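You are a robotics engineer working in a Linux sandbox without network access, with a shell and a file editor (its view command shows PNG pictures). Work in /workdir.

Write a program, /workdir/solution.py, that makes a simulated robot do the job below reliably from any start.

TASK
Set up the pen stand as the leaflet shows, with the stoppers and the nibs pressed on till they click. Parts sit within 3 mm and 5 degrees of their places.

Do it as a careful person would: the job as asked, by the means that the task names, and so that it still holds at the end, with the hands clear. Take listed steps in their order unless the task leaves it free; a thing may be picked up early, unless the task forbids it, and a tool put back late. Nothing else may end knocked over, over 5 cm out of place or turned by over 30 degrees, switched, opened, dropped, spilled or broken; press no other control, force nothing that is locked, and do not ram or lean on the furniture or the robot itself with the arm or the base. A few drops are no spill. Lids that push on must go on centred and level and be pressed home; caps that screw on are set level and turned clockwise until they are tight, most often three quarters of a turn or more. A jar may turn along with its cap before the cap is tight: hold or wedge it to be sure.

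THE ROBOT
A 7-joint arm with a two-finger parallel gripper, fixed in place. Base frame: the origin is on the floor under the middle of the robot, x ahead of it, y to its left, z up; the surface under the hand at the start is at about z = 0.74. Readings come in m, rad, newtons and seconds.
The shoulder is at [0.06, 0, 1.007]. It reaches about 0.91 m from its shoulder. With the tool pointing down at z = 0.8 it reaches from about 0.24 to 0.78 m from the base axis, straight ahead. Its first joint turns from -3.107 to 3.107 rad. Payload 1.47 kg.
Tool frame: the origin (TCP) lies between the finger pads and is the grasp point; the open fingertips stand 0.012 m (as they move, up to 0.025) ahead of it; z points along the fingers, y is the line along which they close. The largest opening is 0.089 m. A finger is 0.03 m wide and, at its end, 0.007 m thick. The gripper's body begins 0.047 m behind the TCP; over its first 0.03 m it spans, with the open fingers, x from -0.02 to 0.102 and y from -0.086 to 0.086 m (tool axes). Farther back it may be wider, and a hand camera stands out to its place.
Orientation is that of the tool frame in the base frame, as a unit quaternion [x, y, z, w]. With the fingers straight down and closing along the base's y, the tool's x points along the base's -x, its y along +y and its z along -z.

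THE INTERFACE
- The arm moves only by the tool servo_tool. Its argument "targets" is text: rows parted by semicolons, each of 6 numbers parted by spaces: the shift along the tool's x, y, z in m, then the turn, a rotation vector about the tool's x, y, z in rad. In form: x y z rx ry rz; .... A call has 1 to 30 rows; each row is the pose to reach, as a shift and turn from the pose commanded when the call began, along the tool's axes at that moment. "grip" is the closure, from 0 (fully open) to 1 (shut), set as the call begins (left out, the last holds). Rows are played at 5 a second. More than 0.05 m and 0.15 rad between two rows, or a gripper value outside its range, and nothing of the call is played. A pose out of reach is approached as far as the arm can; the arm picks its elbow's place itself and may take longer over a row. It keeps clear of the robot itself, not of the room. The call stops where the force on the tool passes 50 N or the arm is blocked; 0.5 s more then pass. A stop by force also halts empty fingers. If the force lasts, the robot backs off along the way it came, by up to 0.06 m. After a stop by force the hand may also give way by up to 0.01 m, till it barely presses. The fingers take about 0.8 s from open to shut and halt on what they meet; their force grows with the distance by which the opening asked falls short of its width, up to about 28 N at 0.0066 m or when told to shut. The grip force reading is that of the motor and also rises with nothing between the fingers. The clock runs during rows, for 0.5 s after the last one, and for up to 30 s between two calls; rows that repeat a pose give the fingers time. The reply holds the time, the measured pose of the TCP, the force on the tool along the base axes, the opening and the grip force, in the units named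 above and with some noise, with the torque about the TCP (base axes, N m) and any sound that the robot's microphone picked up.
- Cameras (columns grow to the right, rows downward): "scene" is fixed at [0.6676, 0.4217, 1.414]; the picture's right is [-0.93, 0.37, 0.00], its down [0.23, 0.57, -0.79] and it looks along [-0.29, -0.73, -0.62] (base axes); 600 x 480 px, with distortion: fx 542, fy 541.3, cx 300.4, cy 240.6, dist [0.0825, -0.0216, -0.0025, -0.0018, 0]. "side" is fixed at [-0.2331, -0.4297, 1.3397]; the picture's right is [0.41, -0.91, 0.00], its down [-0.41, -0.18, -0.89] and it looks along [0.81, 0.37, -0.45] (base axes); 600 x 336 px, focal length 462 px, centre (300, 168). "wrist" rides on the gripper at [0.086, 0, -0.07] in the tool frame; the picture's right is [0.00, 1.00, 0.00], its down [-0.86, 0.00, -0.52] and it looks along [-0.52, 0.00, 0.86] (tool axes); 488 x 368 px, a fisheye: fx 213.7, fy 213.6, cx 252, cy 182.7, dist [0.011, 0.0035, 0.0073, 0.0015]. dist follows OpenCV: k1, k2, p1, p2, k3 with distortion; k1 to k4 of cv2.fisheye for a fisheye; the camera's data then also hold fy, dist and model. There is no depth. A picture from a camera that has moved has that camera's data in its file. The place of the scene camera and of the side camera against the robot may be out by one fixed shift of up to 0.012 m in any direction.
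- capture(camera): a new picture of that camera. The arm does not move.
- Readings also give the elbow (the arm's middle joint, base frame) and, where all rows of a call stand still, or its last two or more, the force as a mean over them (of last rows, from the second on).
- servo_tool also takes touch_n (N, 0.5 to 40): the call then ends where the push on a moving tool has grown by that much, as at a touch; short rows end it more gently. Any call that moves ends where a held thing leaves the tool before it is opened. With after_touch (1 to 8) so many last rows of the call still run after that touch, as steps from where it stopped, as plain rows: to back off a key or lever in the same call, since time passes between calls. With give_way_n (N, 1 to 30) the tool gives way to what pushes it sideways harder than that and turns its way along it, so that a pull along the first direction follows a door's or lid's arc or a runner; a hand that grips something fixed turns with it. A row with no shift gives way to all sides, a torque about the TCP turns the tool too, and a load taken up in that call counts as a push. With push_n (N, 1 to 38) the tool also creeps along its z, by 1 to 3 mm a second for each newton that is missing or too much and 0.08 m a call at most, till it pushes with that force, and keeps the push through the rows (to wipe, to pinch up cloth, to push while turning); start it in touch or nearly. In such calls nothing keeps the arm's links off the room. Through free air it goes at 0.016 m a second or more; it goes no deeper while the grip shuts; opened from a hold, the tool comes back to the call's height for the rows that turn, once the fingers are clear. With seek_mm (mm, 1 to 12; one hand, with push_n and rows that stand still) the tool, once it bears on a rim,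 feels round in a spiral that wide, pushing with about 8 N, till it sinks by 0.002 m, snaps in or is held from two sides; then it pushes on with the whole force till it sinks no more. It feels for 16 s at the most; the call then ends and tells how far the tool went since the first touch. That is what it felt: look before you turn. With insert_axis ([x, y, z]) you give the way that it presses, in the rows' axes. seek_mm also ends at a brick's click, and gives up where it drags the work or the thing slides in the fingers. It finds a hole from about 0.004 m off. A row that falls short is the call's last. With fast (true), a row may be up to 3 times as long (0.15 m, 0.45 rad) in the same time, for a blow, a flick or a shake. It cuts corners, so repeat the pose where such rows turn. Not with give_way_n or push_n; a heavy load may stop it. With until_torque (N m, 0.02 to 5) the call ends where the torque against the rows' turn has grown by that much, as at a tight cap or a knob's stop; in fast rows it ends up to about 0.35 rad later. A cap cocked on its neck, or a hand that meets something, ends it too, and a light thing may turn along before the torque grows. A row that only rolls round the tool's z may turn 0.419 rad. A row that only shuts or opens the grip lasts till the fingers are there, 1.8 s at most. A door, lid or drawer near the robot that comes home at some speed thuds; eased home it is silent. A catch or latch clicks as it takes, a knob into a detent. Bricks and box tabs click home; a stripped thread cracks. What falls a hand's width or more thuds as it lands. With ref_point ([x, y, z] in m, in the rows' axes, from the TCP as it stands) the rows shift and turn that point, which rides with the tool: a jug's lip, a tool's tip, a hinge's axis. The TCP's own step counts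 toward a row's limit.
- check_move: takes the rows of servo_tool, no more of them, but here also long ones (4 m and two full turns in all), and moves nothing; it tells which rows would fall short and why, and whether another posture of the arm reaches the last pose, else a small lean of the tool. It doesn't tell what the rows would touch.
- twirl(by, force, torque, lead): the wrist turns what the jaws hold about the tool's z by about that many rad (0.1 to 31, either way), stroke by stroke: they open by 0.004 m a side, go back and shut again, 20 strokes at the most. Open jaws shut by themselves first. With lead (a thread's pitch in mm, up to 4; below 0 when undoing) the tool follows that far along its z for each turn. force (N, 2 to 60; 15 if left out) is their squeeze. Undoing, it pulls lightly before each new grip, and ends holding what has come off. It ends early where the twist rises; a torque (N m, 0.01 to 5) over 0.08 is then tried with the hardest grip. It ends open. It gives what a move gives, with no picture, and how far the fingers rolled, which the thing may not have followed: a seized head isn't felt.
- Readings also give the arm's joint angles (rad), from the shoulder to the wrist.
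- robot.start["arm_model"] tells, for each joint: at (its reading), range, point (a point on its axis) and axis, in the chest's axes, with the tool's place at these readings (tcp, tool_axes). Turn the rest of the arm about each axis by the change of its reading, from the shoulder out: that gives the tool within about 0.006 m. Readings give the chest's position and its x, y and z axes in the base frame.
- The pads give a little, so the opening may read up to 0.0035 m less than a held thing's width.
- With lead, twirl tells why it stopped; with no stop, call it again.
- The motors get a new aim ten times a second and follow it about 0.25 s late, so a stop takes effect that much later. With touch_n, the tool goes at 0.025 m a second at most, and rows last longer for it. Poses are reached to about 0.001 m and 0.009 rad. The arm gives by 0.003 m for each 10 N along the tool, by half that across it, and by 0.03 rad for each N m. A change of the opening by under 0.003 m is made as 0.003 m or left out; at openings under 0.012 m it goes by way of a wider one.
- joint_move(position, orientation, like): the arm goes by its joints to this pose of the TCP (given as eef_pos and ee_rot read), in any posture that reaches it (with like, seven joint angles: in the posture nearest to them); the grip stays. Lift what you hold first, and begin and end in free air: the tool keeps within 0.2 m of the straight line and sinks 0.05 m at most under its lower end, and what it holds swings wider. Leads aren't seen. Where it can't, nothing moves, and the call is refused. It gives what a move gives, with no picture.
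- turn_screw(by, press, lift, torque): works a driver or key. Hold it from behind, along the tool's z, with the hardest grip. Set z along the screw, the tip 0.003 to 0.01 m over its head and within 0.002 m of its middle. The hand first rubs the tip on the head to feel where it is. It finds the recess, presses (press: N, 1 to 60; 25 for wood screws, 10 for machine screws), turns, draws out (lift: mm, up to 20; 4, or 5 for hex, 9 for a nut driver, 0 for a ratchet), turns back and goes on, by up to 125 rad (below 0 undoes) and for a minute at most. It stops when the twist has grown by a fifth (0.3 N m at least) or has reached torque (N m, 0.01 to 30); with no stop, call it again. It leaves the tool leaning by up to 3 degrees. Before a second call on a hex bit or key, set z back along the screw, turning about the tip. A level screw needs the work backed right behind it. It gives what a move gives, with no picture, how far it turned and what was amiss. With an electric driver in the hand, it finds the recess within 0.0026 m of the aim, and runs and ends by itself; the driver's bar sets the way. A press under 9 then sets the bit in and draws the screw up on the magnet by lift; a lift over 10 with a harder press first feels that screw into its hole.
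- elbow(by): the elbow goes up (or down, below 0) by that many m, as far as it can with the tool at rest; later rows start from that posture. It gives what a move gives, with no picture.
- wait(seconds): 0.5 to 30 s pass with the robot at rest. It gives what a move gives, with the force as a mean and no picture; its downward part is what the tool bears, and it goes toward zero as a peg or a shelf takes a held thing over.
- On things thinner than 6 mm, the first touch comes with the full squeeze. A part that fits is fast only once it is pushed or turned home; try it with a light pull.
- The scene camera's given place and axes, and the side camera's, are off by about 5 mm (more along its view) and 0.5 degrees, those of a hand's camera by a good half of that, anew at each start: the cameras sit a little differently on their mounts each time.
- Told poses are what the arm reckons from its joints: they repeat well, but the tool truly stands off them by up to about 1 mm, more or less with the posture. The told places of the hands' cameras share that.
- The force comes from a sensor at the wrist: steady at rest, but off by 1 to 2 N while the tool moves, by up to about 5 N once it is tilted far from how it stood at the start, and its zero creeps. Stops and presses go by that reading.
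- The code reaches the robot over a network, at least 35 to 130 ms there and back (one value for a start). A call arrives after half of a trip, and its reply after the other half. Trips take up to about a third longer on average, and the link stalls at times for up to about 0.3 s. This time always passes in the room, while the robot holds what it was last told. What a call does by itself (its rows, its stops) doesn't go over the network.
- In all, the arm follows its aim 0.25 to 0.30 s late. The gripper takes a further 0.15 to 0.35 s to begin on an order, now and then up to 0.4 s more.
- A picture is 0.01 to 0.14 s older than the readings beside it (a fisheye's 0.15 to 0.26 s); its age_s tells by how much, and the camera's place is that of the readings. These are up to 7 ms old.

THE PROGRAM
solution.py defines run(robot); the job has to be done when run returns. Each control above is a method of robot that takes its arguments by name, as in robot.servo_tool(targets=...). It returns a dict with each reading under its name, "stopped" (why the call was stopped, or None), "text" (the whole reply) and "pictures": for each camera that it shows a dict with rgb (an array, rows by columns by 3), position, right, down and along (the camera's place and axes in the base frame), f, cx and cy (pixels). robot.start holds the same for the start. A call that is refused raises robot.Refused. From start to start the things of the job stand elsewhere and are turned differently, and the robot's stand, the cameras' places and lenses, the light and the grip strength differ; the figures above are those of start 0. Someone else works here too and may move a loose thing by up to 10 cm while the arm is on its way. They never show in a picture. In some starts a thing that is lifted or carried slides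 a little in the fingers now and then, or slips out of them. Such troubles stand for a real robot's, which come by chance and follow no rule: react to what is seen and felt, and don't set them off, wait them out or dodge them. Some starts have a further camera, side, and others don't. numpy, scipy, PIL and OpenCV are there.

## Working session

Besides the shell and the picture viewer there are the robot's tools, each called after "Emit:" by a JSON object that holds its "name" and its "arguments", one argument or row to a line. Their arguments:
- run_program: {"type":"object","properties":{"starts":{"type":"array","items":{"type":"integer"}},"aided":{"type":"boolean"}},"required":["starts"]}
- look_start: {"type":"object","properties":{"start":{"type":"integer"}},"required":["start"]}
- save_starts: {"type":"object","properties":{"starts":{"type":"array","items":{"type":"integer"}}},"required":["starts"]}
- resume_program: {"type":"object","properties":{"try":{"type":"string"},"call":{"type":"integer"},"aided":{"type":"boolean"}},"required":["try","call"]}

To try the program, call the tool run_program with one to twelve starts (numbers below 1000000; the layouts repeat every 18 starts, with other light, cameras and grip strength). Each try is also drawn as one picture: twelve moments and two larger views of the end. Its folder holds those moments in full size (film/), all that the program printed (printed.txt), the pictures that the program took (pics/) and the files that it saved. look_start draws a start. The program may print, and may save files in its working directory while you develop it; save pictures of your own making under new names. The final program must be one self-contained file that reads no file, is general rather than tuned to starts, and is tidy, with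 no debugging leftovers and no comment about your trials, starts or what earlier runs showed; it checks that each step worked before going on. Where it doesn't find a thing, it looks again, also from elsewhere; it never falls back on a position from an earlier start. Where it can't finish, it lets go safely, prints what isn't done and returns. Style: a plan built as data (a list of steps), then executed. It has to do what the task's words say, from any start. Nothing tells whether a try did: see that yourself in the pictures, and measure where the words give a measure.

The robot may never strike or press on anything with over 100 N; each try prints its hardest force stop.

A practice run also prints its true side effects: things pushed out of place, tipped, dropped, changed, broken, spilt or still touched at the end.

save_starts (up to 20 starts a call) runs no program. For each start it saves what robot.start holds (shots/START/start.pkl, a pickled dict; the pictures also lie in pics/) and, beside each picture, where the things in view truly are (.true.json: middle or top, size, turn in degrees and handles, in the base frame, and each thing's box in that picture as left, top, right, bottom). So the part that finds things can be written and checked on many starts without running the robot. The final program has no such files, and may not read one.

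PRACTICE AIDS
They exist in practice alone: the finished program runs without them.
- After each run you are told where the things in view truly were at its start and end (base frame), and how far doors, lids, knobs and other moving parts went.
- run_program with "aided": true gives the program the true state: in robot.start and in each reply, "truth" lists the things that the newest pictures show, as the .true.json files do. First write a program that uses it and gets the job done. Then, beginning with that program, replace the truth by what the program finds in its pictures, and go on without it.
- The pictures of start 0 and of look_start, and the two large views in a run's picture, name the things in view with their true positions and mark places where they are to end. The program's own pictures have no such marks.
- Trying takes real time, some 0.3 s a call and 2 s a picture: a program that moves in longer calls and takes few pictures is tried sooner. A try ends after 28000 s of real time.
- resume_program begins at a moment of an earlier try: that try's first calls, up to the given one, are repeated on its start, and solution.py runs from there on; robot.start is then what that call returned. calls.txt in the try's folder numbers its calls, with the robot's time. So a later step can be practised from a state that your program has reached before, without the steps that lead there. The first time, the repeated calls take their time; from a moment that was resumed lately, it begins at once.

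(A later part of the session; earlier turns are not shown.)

```bash
cd /workdir && cat src/25_find.py
```

```text
# -------------------------------------------------------------- finding things

# How many there are of each part, and the tilts in degrees at which it can rest on a flat top.
STOCK = {'inkwell': 2, 'stopper': 2, 'black holder': 1, 'red holder': 1, 'nib': 2}
REST_TILTS = {'inkwell': (0, 76, 90, 180), 'stopper': (0, 51, 113, 180), 'black holder': (89,), 'red holder': (89,),
              'nib': (0, 90)}
# How a part that falls on a hole or a peg may lodge there: its tilt, and how far its foot is ahead and raised (mm).
LODGINGS = {'inkwell': ((14, -1, 5), (28, -3, 9.5)), 'stopper': ((0, 4, 7), (0, 9, 7), (18, -2, 5), (38, -8, 9)),
            'black holder': ((2, 0, 0), (4, 0, 0)), 'red holder': ((2, 0, 0), (4, 0, 0)),
            'nib': ((9, 0, 0.5), (18, 0, 1))}
TELLTALE = {'inkwell': WHITE, 'stopper': BRASS, 'black holder': BLACK, 'red holder': RED, 'nib': BRASS}
# The contrasts with what lies behind it at which a part begins to show and at which it shows plainly.
CONTRASTS = {'inkwell': (0, 0.35), 'stopper': (0, 0.35), 'black holder': (-0.3, 0.1), 'red holder': (-0.1, 0.2),
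             'nib': (0, 0.2)}
WORKSPACE = np.array([(0.22, -0.42), (1.0, 0.66)])
SURE = 0.34
# How well a thing's colours suit its pixels, how much better than what lies behind it,
# how much these pixels stand out from those round them, and how many they are.
Colours = namedtuple('Colours', 'suits contrast novelty pixels')
HALF_TURN = Pose(R=turn(np.pi * Z))
# How far from where it is expected an edge is looked for in each round of a fit, in pixels.
LONG_REACHES, SHORT_REACHES = (5, 3, 2, 1.5), (3, 2, 1.5, 1.5)
FLAT = ([0.01, 0.01, 1e-5, 1e-4, 1e-4, 0.1], np.eye(3))
NEARLY_FLAT = ([0.01, 0.01, 3e-4, 2e-3, 2e-3, 0.1], np.eye(3))
COCKED = ([3 * MM, 3 * MM, 1 * MM, 0.02, 0.02, 1e-4], np.eye(3))
NUDGES = [Pose(side * way * far, turn(yaw * DEG * Z)) for far, yaw in ((10 * MM, 0), (15 * MM, 3), (15 * MM, -3))
          for way in (X, Y) for side in (-1, 1)]


def floor_at(points, things):
    """The height of the flat top under each point."""
    height = np.full(points.shape[:-1], TABLE_Z)
    for thing in things:
        if thing.kind in ('board', 'base', 'block'):
            box, local = thing.solids[thing.kind == 'base'], thing.pose.local(points)
            over = (np.abs(local[..., :2]) < box.high[:2]).all(-1)
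            height = np.where(over, np.maximum(height, thing.pose.p[2] + box.high[2]), height)
    return height


def resting(kind, middle, tilt, bearing, floor):
    """A part at rest with its middle over a point, its top leaning by tilt towards the bearing."""
    part = Thing(kind, Pose(R=turn(bearing * Z) @ turn(tilt * Y) @ turn(90 * DEG * Z)))
    radii, heights = part.solids[0].rz.T
    lowest = np.min(heights * np.cos(tilt) - radii * abs(np.sin(tilt)))
    part.pose = Pose([*(middle[:2] - part.middle[:2]), floor - lowest], part.pose.R)
    return part


def leeway(part):
    """How far a part at rest may be from where it is thought to be, as fit() takes it."""
    if 5 * DEG < part.pose.tilt < 42 * DEG:
        return COCKED
    if part.standing:
        return [3 * MM, 3 * MM, 2e-4, 2e-3, 2e-3, 0.05 if part.kind == 'nib' else 1e-4], np.eye(3)
    across = unit(np.cross(Z, part.pose.axis))
    height, tip = (0.05 * MM, 1e-3) if part.kind in RACK else (1 * MM, 0.03)
    return [3 * MM, 3 * MM, height, 1e-3, tip, 0.1], np.stack([np.cross(across, Z), across, Z], 1)


def seat_leeway(part):
    """A pen holder has play in its socket, and a nib rides on it."""
    shift, lean = {'nib': (1, 0.02), 'black holder': (0.5, 0.02), 'red holder': (0.5, 0.02)}.get(part.kind, (1, 2e-3))
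    return [shift * MM, shift * MM, 2e-4, lean, lean, 0.05 if part.kind == 'nib' else 1e-4], np.eye(3)


def nudges_of(part):
    """Small moves, in its own frame, from which to fit a part anew."""
    if part.standing:
        return [Pose(way * 2.5 * MM) for way in ring_of(4)]
    middle, up = part.pose.local(part.middle), Z @ part.pose.R
    across = unit(np.cross(up, Z))
    if 'holder' in part.kind:
        return [Pose((along * Z + aside * across) * MM) for along in (0, -3, 3) for aside in (0, -2.5, 2.5)][1:]
    if part.kind == 'nib':
        shifts, turns = (0, -4, 4), [turn(swing * DEG * up) @ spin for swing in (0, 180) for spin in SPINS[::18]]
    else:
        shifts, turns = (0, -2.5, 2.5, -5, 5), [turn(tip * DEG * across) for tip in (0, -14, 14)]
    return [Pose(middle + along * MM * Z, R) @ Pose(-middle) for along in shifts for R in turns][1:]


def search_face(views, kind, places, height):
    """The best of the places (x, y, yaw) for a thing that shows a large face of one stuff."""
    box = MODELS[kind][kind in ('board', 'base')]
    span = box.high - box.low
    shares = grid(np.linspace(0, 1, 6), np.linspace(0, 1, 6))
    rim = shares[(np.abs(shares - 0.5) == 0.5).any(1)]
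    across = [0, 2] if kind == 'leaflet' else [0, 1]
    probes = np.tile(box.high, (len(shares) + len(rim), 1))
    probes[:, across] = box.low[across] + np.vstack([8 * MM + shares * (span[across] - 16 * MM),
                                                     -10 * MM + rim * (span[across] + 20 * MM)])
    probes = box.frame(probes) + height * Z
    weights = np.r_[np.full(len(shares), 1 / len(shares)), np.full(len(rim), -1 / len(rim))]
    grounds = [stuff for stuff in (GREEN, LEATHER) if stuff != box.stuff]
    maps = [(view.matches[..., box.stuff] - view.matches[..., grounds].max(-1)) * view.clear for view in views]

    def merit(places):
        c, s = np.cos(places[:, 2:]), np.sin(places[:, 2:])
        points = np.stack([places[:, :1] + c * probes[:, 0] - s * probes[:, 1],
                           places[:, 1:2] + s * probes[:, 0] + c * probes[:, 1], 0 * c + probes[:, 2]], -1)
        return sum(image[view.cells(points)] for view, image in zip(views, maps)) @ weights / len(views)

    merits = merit(places)
    places = np.array([places[np.argmax(merits - 9 * (places[:, 2] != yaw))] for yaw in np.unique(places[:, 2])])
    for step, keep in ((10 * MM, 12), (5 * MM, 4), (2.5 * MM, 2)):
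        best = places[np.argsort(-merit(places))[:keep]]
        places = (best[:, None] + grid(*[np.arange(-2, 3)] * 3) * (step, step, 6 * step)).reshape(-1, 3)
    merits = merit(places)
    x, y, yaw = places[merits.argmax()]
    return Thing(kind, Pose((x, y, height), turn(yaw * Z))) if merits.max() > 0.25 else None


def refit(thing, views, others, sigma, nudges, reaches=LONG_REACHES, enough=0.8, margin=0.03):
    """Fit the thing from its pose and from nudged ones, and keep the best. Returns the share of edges found."""
    start, best, first = thing.pose, (-1, thing.pose), -1
    for nudge in (Pose(), *nudges):
        thing.pose = start @ nudge
        share = fit(views, [thing], [sigma], [t for t in others if t is not thing], reaches)[0]
        if share > max(best[0], first + margin):
            best = share, thing.pose
        first = share if first < 0 else first
        if share > enough:
            break
    share, thing.pose = best
    return share


class Patch:
    """The pixels round a ball in one view, with how much better each stuff suits them than what lies behind."""

    def __init__(self, view, middle, radius, others, across=36):
        self.view, self.eye = view, view.pose.p
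        reach = view.focal[0] * 1.15 * radius / max(norm(middle - self.eye), 1.5 * radius)
        self.step = max(1, int(2 * reach / across))
        offsets = np.arange(-int(reach / self.step) - 1, int(reach / self.step) + 2) * self.step
        self.width = len(offsets)
        pixels = np.round(view.project(middle)).astype(int) + grid(offsets, offsets)
        self.rays = view.rays(pixels)
        self.depth, behind = cast([*others, view.hand], self.eye, self.rays)
        columns, rows = np.clip(pixels, 0, view.size - 1).T
        self.open = view.inside(pixels, 2)
        self.rgb, self.matches = view.rgb[rows, columns].reshape(self.width, -1, 3), view.matches[rows, columns]
        before = np.where(behind == PAPER, 0.85, self.matches[np.arange(len(pixels)), behind])
        self.gains = (self.matches - before[:, None]) * self.open[:, None]

    def cover(self, thing):
        """The pixels that the thing would fill, and with what."""
        depth, stuff = cast([thing], self.eye, self.rays)
        k = np.flatnonzero((stuff != GREEN) & (depth < self.depth + 1 * MM) & self.open)
        return k, stuff[k]

    def novelty(self, k):
        """For these pixels: how much they differ from their surroundings, from 0 to 1."""
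        mask = np.isin(np.arange(self.width ** 2), k).reshape(self.width, -1).astype(np.uint8)
        mask = cv2.dilate(mask, np.ones((3, 3)), iterations=1 + (self.step == 1))
        filled = cv2.inpaint(self.rgb.astype(np.uint8), mask, 2, cv2.INPAINT_TELEA).astype(np.float32)
        return np.clip(norm((tones(filled) - tones(self.rgb)) / (0.1, 0.2, 0.3)).ravel()[k] - 0.5, 0, 1)

    def slid(self, thing, shifts):
        """The gain in pixels for the thing moved by each of the shifts."""
        k, stuff = self.cover(thing)
        moves = self.view.project(thing.middle + shifts) - self.view.project(thing.middle)
        moves = np.round(moves / self.step).astype(int)
        i, j = (np.clip(a + b[:, None], 0, self.width - 1) for a, b in zip(np.divmod(k, self.width), moves.T))
        return self.gains[i * self.width + j, stuff].sum(1) * self.step ** 2


def colour_check(thing, views, others):
    """What the pixels that the thing would fill say about it."""
    total, count = np.zeros(3), 0
    for view in views:
        if view.inside(view.project(thing.middle), -20):
            patch = Patch(view, thing.middle, 1.1 * thing.radius, [t for t in others if t is not thing], 60)
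            k, stuff = patch.cover(thing)
            total += np.sum([patch.matches[k, stuff], patch.gains[k, stuff], patch.novelty(k)], 1) * patch.step ** 2
            count += len(k) * patch.step ** 2
    return Colours(*total / max(count, 1), count)


def table_top(views):
    """The outline of the table's top, as far as it shows."""
    points = grid(*(np.arange(a - 0.1, b + 0.1, 0.01) for a, b in WORKSPACE.T), [TABLE_Z])
    seen = np.array([view.clear[view.cells(points)] for view in views])
    votes = np.array([view.matches[..., GREEN][view.cells(points)] > 0.9 for view in views])
    green = ((votes & seen).sum(0) > 0.6 * seen.sum(0)).reshape(len(np.unique(points[:, 0])), -1)
    green = cv2.morphologyEx(green.astype(np.uint8), cv2.MORPH_OPEN, np.ones((3, 3)))
    return cv2.convexHull(points[green.ravel() > 0, :2].astype(np.float32))


def within(outline, points):
    """How far the points lie inside a convex outline."""
    corners = outline.reshape(-1, 2)
    inward = unit(np.roll(corners, -1, 0) - corners) @ [(0, 1), (-1, 0)]
    return (points[:, :2] @ inward.T - dot(corners, inward)).min(1)


def peaks(points, level, apart, count):
    """The points of the highest levels, each some way from the others."""
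    order, found = np.argsort(-level)[:np.sum(level > 0.03)], []
    while len(order) and len(found) < count:
        found.append(points[order[0]])
        order = order[norm(points[order] - found[-1]) > apart]
    return np.reshape(found, (-1, 3))


def spots(views, kind, things, table, count):
    """Places where the pictures show a part's colour and the known things don't account for it."""
    radius = MODELS[kind][0].high[0]
    cell = min(radius / 2, 4 * MM)
    board = next(t for t in things if t.kind == 'board')
    axes = [np.arange(max(a, c - 0.4), min(b, c + 0.4), cell) for (a, b), c in zip(WORKSPACE.T, board.pose.p)]
    points = grid(*axes, [TABLE_Z])
    points[:, 2] = floor_at(points, things) + 0.85 * radius
    possible = within(table, points) > 0
    weights = np.where(np.abs((np.abs(board.pose.local(points)) - board.solids[0].high)[:, :2].max(1)) < 7 * MM, 0.3, 1)
    for leaflet in (t for t in things if t.kind == 'leaflet'):
        possible &= (np.abs(leaflet.pose.local(points)[:, :2] - (0, 0.2)) > (0.22, 0.2)).any(1)
    gain, seen = np.zeros(len(points)), np.zeros(len(points))
    for view in views:
        cells = view.cells(points)
        matches, clear = view.matches[cells], view.clear[cells]
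        k = np.flatnonzero(possible & clear & (matches[:, TELLTALE[kind]] > 0.5))
        lines = points[k] - view.pose.p
        depth, behind = cast(things, view.pose.p, unit(lines))
        known = np.where(behind == PAPER, 0.9, np.maximum(matches[k, behind], matches[k, WOOD]))
        gain[k] += np.maximum(matches[k, TELLTALE[kind]] - known, 0) * (depth > norm(lines))
        seen += clear
    level = (weights * gain / (seen + 0.5)).reshape(len(axes[0]), -1)
    return peaks(points, gaussian_filter(level, max(radius / 2, 4 * MM) / cell).ravel(), 25 * MM, count)


def apartness(part, others):
    """1 for a part that lies clear of the fixtures, down to 0 for one that would be sunk in one of them."""
    skin = part.pose(part.solids[0].skin(3 * MM))
    sunk = np.any([t.distance(skin) < -2 * MM for t in others if t.kind in ('board', 'base', 'block')], 0)
    return np.clip(1.2 - 6 * sunk.mean(), 0, 1)


def nearest_views(views, point):
    showing = [view for view in views if view.clear[view.cells(point)]]
    return sorted(showing, key=lambda view: norm(view.pose.p - point))[:4]


def part_guesses(views, kind, things, table, count):
    """For each spot, the poses at rest that suit the pictures best; things may be added between the spots."""
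    shifts, radius = grid(*[np.linspace(-10, 10, 11) * MM] * 2, [0]), Thing(kind, Pose()).radius + 10 * MM
    for spot in spots(views, kind, things, table, count):
        patches = [Patch(view, spot, radius, things, 48) for view in nearest_views(views, spot)]
        rivals = []
        for floor in np.unique(floor_at(spot + ring_of(8) * 15 * MM, things)):
            borne = (floor_at((spot + shifts)[:, None] + ring_of(4) * 3 * MM, things) == floor).any(1)
            for tilt in (90,) if kind == 'nib' else REST_TILTS[kind]:
                guesses = []
                for bearing in np.arange(0, 360, 15 if tilt % 180 else 360):
                    part = resting(kind, spot, tilt * DEG, bearing * DEG, floor)
                    gains = borne * sum(patch.slid(part, shifts) for patch in patches)
                    guesses.append((gains.max(), Thing(kind, part.pose.shifted(shifts[gains.argmax()]))))
                guesses.sort(key=lambda guess: -guess[0])
                rivals += guesses[:1] + [g for g in guesses if angle(g[1].pose.axis, guesses[0][1].pose.axis) > 0.8][:1]
        rivals.sort(key=lambda rival: -rival[0])
        yield [part for gain, part in rivals[:8] if gain >= 0.6 * rivals[0][0]] or [rivals[0][1]]


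def backdrop(view, things, table):
    """For each pixel, the depth and the stuff of what is known there; off the table the depth is 0."""
    pixels = np.stack(np.meshgrid(*(np.arange(0.5, n, 2) for n in view.size)), -1)
    rays = view.rays(pixels).reshape(-1, 3)
    depth, behind = cast(things, view.pose.p, rays)
    depth[within(table, view.pose.p + depth[:, None] * rays) < 0] = 0
    return [image.reshape(pixels.shape[:2]).repeat(2, 0).repeat(2, 1)[:view.size[1], :view.size[0]]
            for image in (depth, behind)]


def standing_nibs(views, things, table, count):
    """Nibs that stand anywhere, each with how sure that is.

    Upright, a nib mirrors what it stands on, and shows only by being yellower than that.
    """
    cell, board = 2 * MM, next(t for t in things if t.kind == 'board')
    axes = [c + np.arange(-0.33, 0.33, cell) for c in board.pose.p[:2]]
    feet = grid(*axes, [TABLE_Z])
    feet[:, 2] = floor_at(feet, things)
    points = feet + np.outer((4, 13, 22, 31), MM * Z)[:, None]
    votes, seen = np.zeros((2, *points.shape[:2]))
    for view in views:
        depth, behind = backdrop(view, things, table)
        cells, yellow = view.cells(points), cv2.dilate(np.uint8(np.isin(behind, (BRASS, DARK_WOOD))), np.ones((4, 4)))
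        shown = view.clear[cells] & (depth[cells] > norm(points - view.pose.p))
        shown = shown * np.where(yellow[cells], 0.25, 1)
        votes += view.glints[cells] * shown * (yellow[cells] == 0)
        seen += shown
    level = gaussian_filter((np.sqrt(votes / (seen + 0.7)).mean(0) ** 2).reshape(len(axes[0]), -1), 0.7).ravel()
    for foot in peaks(feet, level * (level > 0.35), 12 * MM, count):
        nib = Thing('nib', Pose(foot))
        near = nearest_views(views, nib.middle)
        refit(nib, near, things, leeway(nib), [Pose(R=R) for R in SPINS[4::4]], SHORT_REACHES, enough=1, margin=0)
        yield confirm(nib, near, things) * np.interp(level[norm(feet - foot).argmin()], (0.2, 0.55), (0, 1.15)), nib


def rod_guesses(views, kind, things, table, count):
    """Poses for a pen holder that lies or leans anywhere.

    They are lines through the places where the pictures agree on the colours of its shaft and its ferrule.
    """
    cell, board = 4 * MM, next(t for t in things if t.kind == 'board')
    axes = [*(c + np.arange(-0.36, 0.36, cell) for c in board.pose.p[:2]), TABLE_Z + np.arange(4 * MM, 0.165, cell)]
    points, shape = grid(*axes).astype(np.float32), tuple(map(len, axes))
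    votes, seen = np.zeros((2, len(points))), np.zeros(len(points))
    for view in views:
        depth, behind = backdrop(view, things, table)
        known = np.take_along_axis(view.matches, behind[..., None], -1)
        gains = view.matches - np.where(behind[..., None] == PAPER, 0.85, known)
        cells = view.cells(points)
        shown = view.clear[cells] & (depth[cells] > norm(points - view.pose.p))
        votes += [cv2.morphologyEx(gains[..., stuff].clip(0), cv2.MORPH_CLOSE, np.ones((4, 4)))[cells] * shown
                  for stuff in (TELLTALE[kind], BRASS)]
        seen += shown
    levels = [gaussian_filter(level, 0.7) - gaussian_filter(level, (3, 3, 0))
              for level in (votes * (seen > 2) / (seen + 1.5)).reshape(2, *shape)]
    shafts, ferrules = (peaks(points, level.ravel(), 5 * MM, most) for level, most in zip(levels, (300, 60)))
    lines = (ferrules[:, None] - shafts).reshape(-1, 3)
    apt = np.abs(norm(lines) - 0.07) < 0.04
    ways, starts = unit(lines[apt]), ferrules.repeat(len(shafts), 0)[apt]
    steps = np.arange(-32, 7) * cell
    where = np.moveaxis((starts[:, None] + steps[:, None] * ways[:, None] - points[0]) / cell, -1, 0)
    shaft, ferrule = (map_coordinates(level, where, order=1).cumsum(1) for level in levels)
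    merits = (shaft[:, 26:-5] - shaft[:, :-31]).clip(0) * (0.2 + ferrule[:, 31:] - ferrule[:, 26:-5])
    feet, merits = starts + (steps[merits.argmax(1), None] + cell / 2) * ways, merits.max(1)
    merits[np.minimum(feet, feet + 0.125 * ways)[:, 2] < TABLE_Z] = 0
    for _ in range(count):
        if len(merits) and merits.max() > 0.1:
            k = merits.argmax()
            merits[(norm(feet - feet[k]) < 25 * MM) & (ways @ ways[k] > 0.95)] = 0
            rod = Thing(kind, Pose(feet[k], turn(between(Z, ways[k]))))
            nudges, sigma = [Pose(2.5 * MM * way) for way in ring_of(4)], ([3 * MM] * 3 + [0.05] * 3, np.eye(3))
            refit(rod, nearest_views(views, rod.middle), things, sigma, nudges, SHORT_REACHES)
            yield [sunk(rod, things)]


def sunk(rod, things):
    """The pen holder as it comes to rest on the flat tops, where that is about as it is seen."""
    heights, radii = np.arange(0, 121, 2) * MM, rod.solids[0].rz[1:7]
    poses = [Pose(rod.middle, turn(tip * DEG * unit(np.cross(Z, rod.pose.axis)))) @ rod.pose.shifted(-rod.middle)
             for tip in np.arange(-7, 7.1, 0.25)]
    spines = np.array([pose(heights[:, None] * Z) for pose in poses])
    undersides = spines[..., 2] - np.sin(rod.pose.tilt) * np.interp(heights, *radii.T[::-1])
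    lifts = (floor_at(spines, things) - undersides).max(1)
    k = lifts.argmin()
    return Thing(rod.kind, poses[k].shifted(lifts[k] * Z)) if 0 < k < len(poses) - 1 and abs(lifts[k]) < 4 * MM else rod


def make_out(rivals, views, others):
    """How sure it is that one of these guesses at a part is right, and that part, fitted to the pictures."""
    views = nearest_views(views, rivals[0].middle)
    if len(views) < 2:
        return 0, None
    part = likeliest(rivals, views, others)

    def plainness():
        colours = colour_check(part, views, others)
        shows = np.interp(colours.contrast, CONTRASTS[part.kind], (0, 1))
        return apartness(part, others) * np.sqrt(colours.suits) * shows

    return (confirm(part, views, others) * plainness(), part) if plainness() > 0.1 else (0, None)


def sightings(views, kind, things, table, count):
    """Loose parts of a kind that the pictures may show, each with how sure that is."""
    if kind == 'nib':
        yield from standing_nibs(views, things, table, count)
    for rivals in (rod_guesses if 'holder' in kind else part_guesses)(views, kind, things, table, count):
        yield make_out(rivals, views, things)


def likeliest(rivals, views, others):
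    """Fit rival guesses at one part; returns the one that accounts for most in the pictures."""
    def merit(part):
        edges = fit(views, [part], [leeway(part)], others, SHORT_REACHES)[0]
        colours = colour_check(part, views, others)
        return colours.contrast * colours.pixels * edges * apartness(part, others)

    return max(rivals, key=merit)


def confirm(part, views, others, seated=False, nudges=()):
    """Fit a part where it is expected; returns how sure it is that the part is there, from 0 to 1."""
    others = [thing for thing in others if thing is not part]
    sigma, nudges = (seat_leeway(part), nudges) if seated else (leeway(part), nudges_of(part))
    if part.kind == 'nib' and not part.standing:
        part.pose, nudges = likeliest([Thing('nib', part.pose @ n) for n in (Pose(), *nudges)], views, others).pose, ()
    edges = refit(part, views, others, sigma, nudges, SHORT_REACHES)
    colours = colour_check(part, views, others)
    return edges * np.sqrt(colours.suits) * colours.novelty * np.clip(1 + seated * colours.contrast, 0, 1)


def confirm_lodged(part, views, others, seated=False, nudges=()):
    """Like confirm(), for a part in a hole or on a peg; one that has fallen there may be cocked."""
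    others, place = [thing for thing in others if thing is not part], part.pose
    sure = confirm(part, views, others, seated, nudges)
    if sure > 0.55 or sure < 0.1 and colour_check(part, views, others).contrast < 0.1:
        return sure
    rival = Thing(part.kind, place)
    leans = [Pose((ahead * way + raised * Z) * MM, turn(tilt * DEG * np.cross(Z, way)))
             for tilt, ahead, raised in LODGINGS[part.kind] for way in ring_of(10)]
    refit(rival, nearest_views(views, part.middle), others, COCKED, leans, SHORT_REACHES)
    rival_sure = confirm(rival, views, others)
    if rival_sure < sure + 0.08 or norm((rival.middle - place.p)[:2]) > 14 * MM:
        return sure
    part.pose = rival.pose
    return rival_sure


def follow_slide(part, view, others, pads, swings):
    """Fit a held part, which may have slid down between the pads or swung about them; says if it shows well enough."""
    down, pivot, hinge = -Z @ part.pose.R, part.pose.local(pads.p), pads.R[:, 1] @ part.pose.R
    moves = [(by, 0) for by in (2.5, 5, 7.5, 10)] + [(by, tip) for by in (0, 4) for tip in (8, -8, 16, -16) if swings]
    nudges = [Pose(pivot + by * MM * down, turn(tip * DEG * hinge)) @ Pose(-pivot) for by, tip in moves]
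    across = unit(np.cross(pads.R[:, 1], Z))
    sigma = [0.25 * MM, 0.25 * MM, 1 * MM, 0.002, 0.02 if swings else 0.002, 0.002]
    axes = np.stack([across, np.cross(Z, across), Z], 1)
    return refit(part, [view], others, (sigma, axes), nudges, SHORT_REACHES, enough=0.75, margin=0.15) > 0.4
```

```bash
cd /workdir && cat src/27_scene.py src/20_view.py
```

```text
class Trouble(Exception):
    """Something did not go as planned."""


def find_board(views):
    places = grid(*(np.arange(a, b, 0.025) for a, b in WORKSPACE.T), np.arange(0, 180, 15) * DEG)
    return search_face(views, 'board', places, TABLE_Z)


def find_fixtures(views):
    """The board, the base, the block and the leaflet. Fitting them also shows how the camera sits on its mount."""
    board = find_board(views)
    if not board:
        raise Trouble('the board is not in sight')
    level = TABLE_Z + 10 * MM
    offsets = np.arange(-0.3, 0.3, 0.02)
    places = grid(board.pose.p[0] + offsets, board.pose.p[1] + offsets, np.arange(0, 180, 15) * DEG)
    base, block = (search_face(views, kind, places, level) for kind in ('base', 'block'))
    if not (base and block):
        raise Trouble('the base or the block is not in sight')
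    base = max((base, Thing('base', base.pose @ HALF_TURN)), key=lambda t: colour_check(t, views, [board, block]).suits)
    fit(views, [board, base], [FLAT, FLAT], [block], (8, 5, 3, 2), mount_sigma=[4 * MM] * 3 + [0.008] * 3)
    refit(block, views, [board, base], FLAT, NUDGES)
    shares = fit(views, [board, base, block], [FLAT, NEARLY_FLAT, FLAT], (), (2, 1.5, 1.5),
                 mount_sigma=[2 * MM] * 3 + [0.004] * 3)
    if shares[1] < 0.42:
        raise Trouble('the base is not seen clearly')
    yaw, back, aside = grid(np.arange(0, 360, 10) * DEG, np.arange(0.16, 0.45, 0.03), np.arange(-0.2, 0.21, 0.04)).T
    places = np.stack([board.pose.p[0] - np.sin(yaw) * back + np.cos(yaw) * aside,
                       board.pose.p[1] + np.cos(yaw) * back + np.sin(yaw) * aside, yaw], 1)
    leaflet = search_face(views, 'leaflet', places, TABLE_Z)
    if leaflet:
        refit(leaflet, views, [board, base, block], FLAT, NUDGES, enough=0.95)
    return [thing for thing in (board, base, block, leaflet) if thing]


def distinct(found):
    """The parts among these (sureness, part), surest first, less those that are another look at a surer one."""
    parts = []
    for _, part in sorted(found, key=lambda entry: -entry[0]):
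        if all(norm(part.middle - other.middle) > max(1.5 * part.solids[0].high[0], 20 * MM) for other in parts):
            parts.append(part)
    return parts


class Scene:
    """What is where: all things but the one in the hand, and which of them sit in the plan's places."""

    def __init__(self, plan, views, in_hand=None, refuted=()):
        self.views, self.things, self.refuted = views, find_fixtures(views), refuted
        self.table = table_top(views)
        self.placed = {'base': self.get('base')}
        found = []
        for step in plan:
            if step.on in self.placed:
                part = Thing(step.kind, self.seat(step))
                riders = [Thing(s.kind, part.pose @ Pose(np.array(s.at) * MM)) for s in plan if s.on == step.name]
                facings = [Pose(R=R) for R in SPINS[9::9] if step.kind == 'nib']
                sure = confirm_lodged(part, views, self.things + riders, True, facings) * self.trust(part)
                if sure > 0.27 and self.is_home(part, step):
                    self.place(part, step)
                elif sure > SURE:
                    found.append((sure, part))
        wanted = Counter(STOCK) - Counter([in_hand, *(thing.kind for thing in self.things)])
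        found += self.racked(wanted)
        self.things += [part for _, part in found]
        self.complete = all([self.find_loose(kind, wanted[kind], found) for kind in STOCK])

    def get(self, kind):
        return next(thing for thing in self.things if thing.kind == kind)

    def without(self, *things):
        return [thing for thing in self.things if thing not in things]

    def loose(self, *kinds):
        return [thing for thing in self.things if thing.kind in kinds and thing not in self.placed.values()]

    def seat(self, step):
        return Pose(self.placed[step.on].pose(np.array(step.at) * MM), self.placed['base'].pose.R)

    def blockers(self, step):
        """The loose parts that are in the way at the step's place."""
        skin = self.seat(step)(MODELS[step.kind][0].skin(4 * MM))
        return [part for part in self.loose(*STOCK) if part.distance(skin).min() < 4 * MM]

    def is_home(self, part, step):
        seat = self.seat(step)
        return norm(part.pose.p - seat.p) < 3 * MM and angle(part.pose.axis, seat.axis) < 5 * DEG

    def place(self, part, step):
        self.things.append(part)
        self.placed[step.name] = part

    def trust(self, part):
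        """Less than 1 where a close look has already failed to find a part."""
        return 0.85 ** sum(norm(place - part.middle) < 20 * MM for place in self.refuted)

    def racked(self, wanted):
        """The parts on the block, each with how sure that is; they also tell which way round the block stands."""
        block, choices = self.get('block'), []
        for pose in (block.pose, block.pose @ HALF_TURN):
            parts = [Thing(kind, pose @ Pose(np.array(at) * MM)) for kind in RACK if wanted[kind] for at in RACK[kind]]
            found = [(confirm_lodged(part, self.views, self.things + parts) * self.trust(part), part) for part in parts]
            choices.append([(sure, part) for sure, part in found if sure > 0.3])
        return max(choices, key=lambda found: sum(sure for sure, _ in found))

    def find_loose(self, kind, count, found):
        """Keep the likeliest `count` parts of a kind, looking beyond those found if need be; says if all are there."""
        found = [(sure, part) for sure, part in found if part.kind == kind]
        for sure, part in sightings(self.views, kind, self.things, self.table, count + 4) if len(found) < count else ():
            sure = sure and sure * self.trust(part)
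            if sure > 0.32:
                found.append((sure, part))
            if sure > 0.32 and count > 1 and (kind != 'nib' or sure > 0.55):
                self.things.append(part)
            if len(distinct([entry for entry in found if entry[0] > 0.55])) >= count:
                break
        self.things = self.without(*(part for _, part in found)) + distinct(found)[:count]
        return len(distinct(found)) >= count


# -------------------------------------------------------------------- pictures

# The shades of each stuff: log red/green, log blue/green and log brightness, then their spreads.
SHADES = {
    GREEN: [(-0.26, -0.25, 4.4, 0.10, 0.08, 0.35), (-0.16, -0.16, 5.0, 0.05, 0.05, 0.22)],
    LEATHER: [(0.71, -0.57, 3.7, 0.07, 0.16, 0.30), (0.57, -0.31, 4.3, 0.05, 0.06, 0.18),
              (0.48, -0.21, 4.6, 0.05, 0.05, 0.18)],
    WOOD: [(0.42, -1.12, 3.8, 0.04, 0.20, 0.27), (0.34, -0.69, 4.5, 0.04, 0.10, 0.18),
           (0.27, -0.40, 4.9, 0.04, 0.08, 0.20)],
    SLATE: [(0.00, -0.03, 4.0, 0.08, 0.09, 0.28), (-0.03, 0.00, 4.6, 0.04, 0.05, 0.28)],
    GREY: [(0.03, -0.08, 3.4, 0.18, 0.15, 0.50), (-0.03, 0.00, 4.6, 0.04, 0.05, 0.28)],
    BRASS: [(0.34, -1.65, 3.6, 0.08, 0.28, 0.33), (0.25, -1.05, 4.3, 0.05, 0.18, 0.27),
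            (0.20, -0.70, 4.8, 0.05, 0.12, 0.26), (0.13, -0.40, 5.2, 0.05, 0.12, 0.18)],
    WHITE: [(0.15, -0.22, 4.3, 0.12, 0.11, 0.35), (0.04, -0.07, 5.2, 0.05, 0.06, 0.25),
            (0.01, -0.03, 5.5, 0.04, 0.05, 0.20)],
    RED: [(1.30, -1.22, 3.4, 0.12, 0.20, 0.25), (1.05, -0.85, 4.0, 0.14, 0.25, 0.30)],
    BLACK: [(0.42, -0.58, 2.65, 0.16, 0.28, 0.22), (0.15, -0.20, 3.3, 0.15, 0.20, 0.30)],
    HAND: [(0.11, -0.45, 3.1, 0.15, 0.28, 0.53)],
    PAPER: [(0.10, -0.16, 4.8, 0.05, 0.07, 0.30), (0.05, -0.08, 5.3, 0.04, 0.05, 0.22)],
}
SHADES[DARK_WOOD] = SHADES[WOOD]


def tones(rgb):
    logs = np.log(cv2.GaussianBlur(rgb, (0, 0), 0.7) + 6)
    return np.stack([logs[..., 0] - logs[..., 1], logs[..., 2] - logs[..., 1], logs.mean(-1)], -1)


def likelihoods(tone):
    """The log likelihood of each stuff for each of these tones."""
    def likelihood(shade):
        return -4.5 * np.log1p((((tone - shade[:3]) / shade[3:]) ** 2).sum(-1) / 6) - np.log(shade[3:]).sum()

    return np.stack([np.max([*map(likelihood, np.float32(SHADES[stuff]))], 0) for stuff in sorted(SHADES)], -1)


class Camera:
    """What is learnt about the wrist camera: how it sits on its mount, and its colour cast."""

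    def __init__(self):
        self.mount, self.tint = Pose(), np.zeros(3, np.float32)

    def balance(self, views):
        """Take the colour cast from the table top and the board's leather."""
        tone = np.vstack([tones(view.rgb)[::4, ::4].reshape(-1, 3) for view in views])
        offs = [tone - SHADES[stuff][-1][:3] for stuff in (GREEN, LEATHER)]
        bins = [np.linspace(-0.31, 0.31, 32)] * 2 + [np.linspace(-0.85, 0.85, 18)]
        votes = np.prod([gaussian_filter(np.histogramdd(off, bins)[0], 1.5) for off in offs], 0)
        tint = [edges[k:k + 2].mean() for edges, k in zip(bins, np.unravel_index(votes.argmax(), votes.shape))]
        near = [off[norm((off - tint) / (0.05, 0.05, 0.3)) < 2] for off in offs]
        if min(map(len, near)) > 50:
            self.tint = np.mean([np.median(off, 0) for off in near], 0).astype(np.float32)


class View:
    """One picture of the wrist camera."""

    def __init__(self, picture, told, camera, tool, gap):
        self.rgb = picture['rgb'].astype(np.float32)
        self.focal = np.array([picture['f'], picture.get('fy', picture['f'])])
        self.centre = np.array([picture['cx'], picture['cy']])
        self.dist = np.array(picture['dist'], float)
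        self.told, self.camera = told, camera
        self.hand = Thing('hand', tool, fingers(gap, grow=2) + PALM)
        self.size = np.array(self.rgb.shape[1::-1])

    @property
    def pose(self):
        return self.told @ self.camera.mount

    @cached_property
    def matches(self):
        """How well each pixel suits each stuff, from 0 to 1."""
        logs = likelihoods(tones(self.rgb) - self.camera.tint)
        return np.clip(1 + (logs - np.maximum(logs.max(-1, keepdims=True), 1)) / 6, 0, 1)

    @cached_property
    def glints(self):
        """How much yellower each pixel is than those round it, from 0 to 1."""
        blueness = np.clip(200 + 80 * tones(self.rgb)[..., 1], 0, 255).astype(np.uint8)
        return np.clip((cv2.medianBlur(blueness, 19).astype(np.float32) - blueness - 3) / 20, 0, 1)

    @cached_property
    def clear(self):
        """The pixels that show the room, not the hand or the lens's rim."""
        pixels = np.stack(np.meshgrid(*(np.arange(1.5, n, 4) for n in self.size)), -1)
        free = cast([self.hand], self.pose.p, self.rays(pixels).reshape(-1, 3))[1].reshape(pixels.shape[:2]) != HAND
        free = cv2.erode((free & self.inside(pixels, 0)).astype(np.uint8), np.ones((3, 3)), borderValue=0)
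        return cv2.resize(free, tuple(self.size), interpolation=cv2.INTER_NEAREST) > 0

    def cells(self, points):
        """The rows and columns at which the points show."""
        q = np.clip(self.project(points) + 0.5, 0, self.size - 1).astype(int)
        return q[..., 1], q[..., 0]

    def bend(self, theta):
        """The fisheye's law: how far from the centre, in focal lengths, a ray at this angle shows."""
        return theta * np.polyval([*self.dist[::-1], 1], theta ** 2)

    def project(self, points):
        q = self.pose.local(points)
        r = np.hypot(q[..., 0], q[..., 1]) + 1e-12
        return q[..., :2] * (self.bend(np.arctan2(r, q[..., 2])) / r)[..., None] * self.focal + self.centre

    def rays(self, pixels):
        q = (pixels - self.centre) / self.focal
        r = norm(q) + 1e-12
        table = np.linspace(0, 1.6, 400)
        theta = np.interp(r, self.bend(table), table)
        return np.concatenate([q * (np.sin(theta) / r)[..., None], np.cos(theta)[..., None]], -1) @ self.pose.R.T

    def inside(self, pixels, margin=5):
        return (((pixels > margin) & (pixels < self.size - margin)).all(-1)
                & (norm(pixels - self.centre) < 0.485 * self.size[0] - margin))

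    def sample(self, image, pixels):
        q = pixels.astype(np.float32)
        return cv2.remap(image, q[..., 0], q[..., 1], cv2.INTER_CUBIC, borderMode=cv2.BORDER_REPLICATE)

    def visible_edges(self, thing, others):
        """The thing's edge points that nothing hides, with their directions."""
        eye = self.pose.p
        points, tangents = thing.outline(eye)
        keep = self.inside(self.project(points)) & (norm(np.cross(unit(points - eye), tangents)) > 0.2)
        points, tangents = points[keep], tangents[keep]
        depth, _ = cast([thing, self.hand, *others], eye, unit(points - eye), shrink=0.25 * MM)
        keep = depth > norm(points - eye) - 0.8 * MM
        return points[keep], tangents[keep]

    def find_edges(self, points, tangents, reach):
        """For each point: the picture's normal, the offset of the real edge along it and its strength."""
        pixels = self.project(points)
        along = unit(self.project(points + tangents * 0.2 * MM) - pixels)
        normal = np.stack([-along[:, 1], along[:, 0]], 1)
        steps = np.arange(-reach - 1, reach + 1.01, 0.5)
        line = pixels[:, None] + steps[:, None] * normal[:, None]
        colours = sum(self.sample(self.rgb, line + s * along[:, None]) for s in (-1, 0, 1)) / 3
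        slope = norm(colours[:, 2:] - colours[:, :-2]) / np.sqrt(colours[:, 1:-1].mean(-1).clip(0) + 15)
        peak = (slope[:, 1:-1] >= slope[:, 2:]) & (slope[:, 1:-1] > slope[:, :-2])
        merit = peak * np.sqrt(slope[:, 1:-1]) * np.exp(-(steps[2:-2] / reach) ** 2)
        rows, k = np.arange(len(points)), merit.argmax(1) + 1
        a, b, c = slope[rows, k - 1], slope[rows, k], slope[rows, k + 1]
        offset = steps[k + 1] + 0.25 * np.clip((c - a) / (2 * b - a - c + 1e-9), -1, 1)
        return normal, offset, np.where(merit.max(1) > 0, b, 0)


def fit(views, things, sigmas, others=(), reaches=(4, 3, 2, 1.5, 1.5), mount_sigma=None):
    """Move the things (and, with mount_sigma, the camera) till their edges meet those of the pictures.

    sigmas holds for each thing how far it may be off: six figures (shift, turn)
    and the axes that they refer to. Returns each thing's share of edges found.
    """
    n = 6 * len(things) + 6
    prior, moved = np.zeros((n, n)), np.zeros(n)
    for k, (sigma, axes) in enumerate([*sigmas, (mount_sigma or [1e-7] * 6, np.eye(3))]):
        frame = np.kron(np.eye(2), axes)
        prior[6 * k:6 * k + 6, 6 * k:6 * k + 6] = frame @ np.diag(np.array(sigma, float) ** -2) @ frame.T
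    for reach in reaches:
        rows, offsets, weights, owners = [np.zeros((0, n))], [np.zeros(0)], [np.zeros(0)], [np.zeros(0)]
        for view in views:
            camera = view.pose
            for k, thing in enumerate(things):
                points, tangents = view.visible_edges(thing, [t for t in (*things, *others) if t is not thing])
                if len(points) < 4:
                    continue
                normal, offset, strength = view.find_edges(points, tangents, reach)
                pixels = view.project(points)
                g = np.stack([dot(view.project(points + 1e-5 * e) - pixels, normal) for e in np.eye(3)], 1) / 1e-5
                row = np.zeros((len(points), n))
                row[:, 6 * k:6 * k + 6] = np.hstack([g, np.cross(points - thing.pose.p, g)])
                row[:, -6:] = -np.hstack([g @ camera.R, np.cross(points - camera.p, g) @ camera.R])
                rows.append(row)
                offsets.append(offset)
                weights.append(np.clip(strength / 1.5, 0, 1) ** 2)
                owners.append(np.full(len(points), k))
        rows, offsets, weights, owners = np.vstack(rows), *map(np.concatenate, (offsets, weights, owners))
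        step = np.zeros(n)
        for scale in (1.0, 0.6, 0.4, 0.3, 0.3):
            w = weights / (1 + ((offsets - rows @ step) / (scale * reach)) ** 2) ** 2
            step = np.linalg.solve(rows.T @ (rows * w[:, None]) + prior, rows.T @ (w * offsets) - prior @ moved)
        moved += step
        for k, thing in enumerate(things):
            thing.pose = Pose(thing.pose.p + step[6 * k:6 * k + 3], turn(step[6 * k + 3:6 * k + 6]) @ thing.pose.R)
        if mount_sigma:
            views[0].camera.mount = views[0].camera.mount @ Pose(step[-6:-3], turn(step[-3:]))
    found = (np.abs(offsets - rows @ step) < 0.7) & (weights > 0.15)
    return [found[owners == k].sum() / max(np.sum(owners == k), 12) for k in range(len(things))]
```

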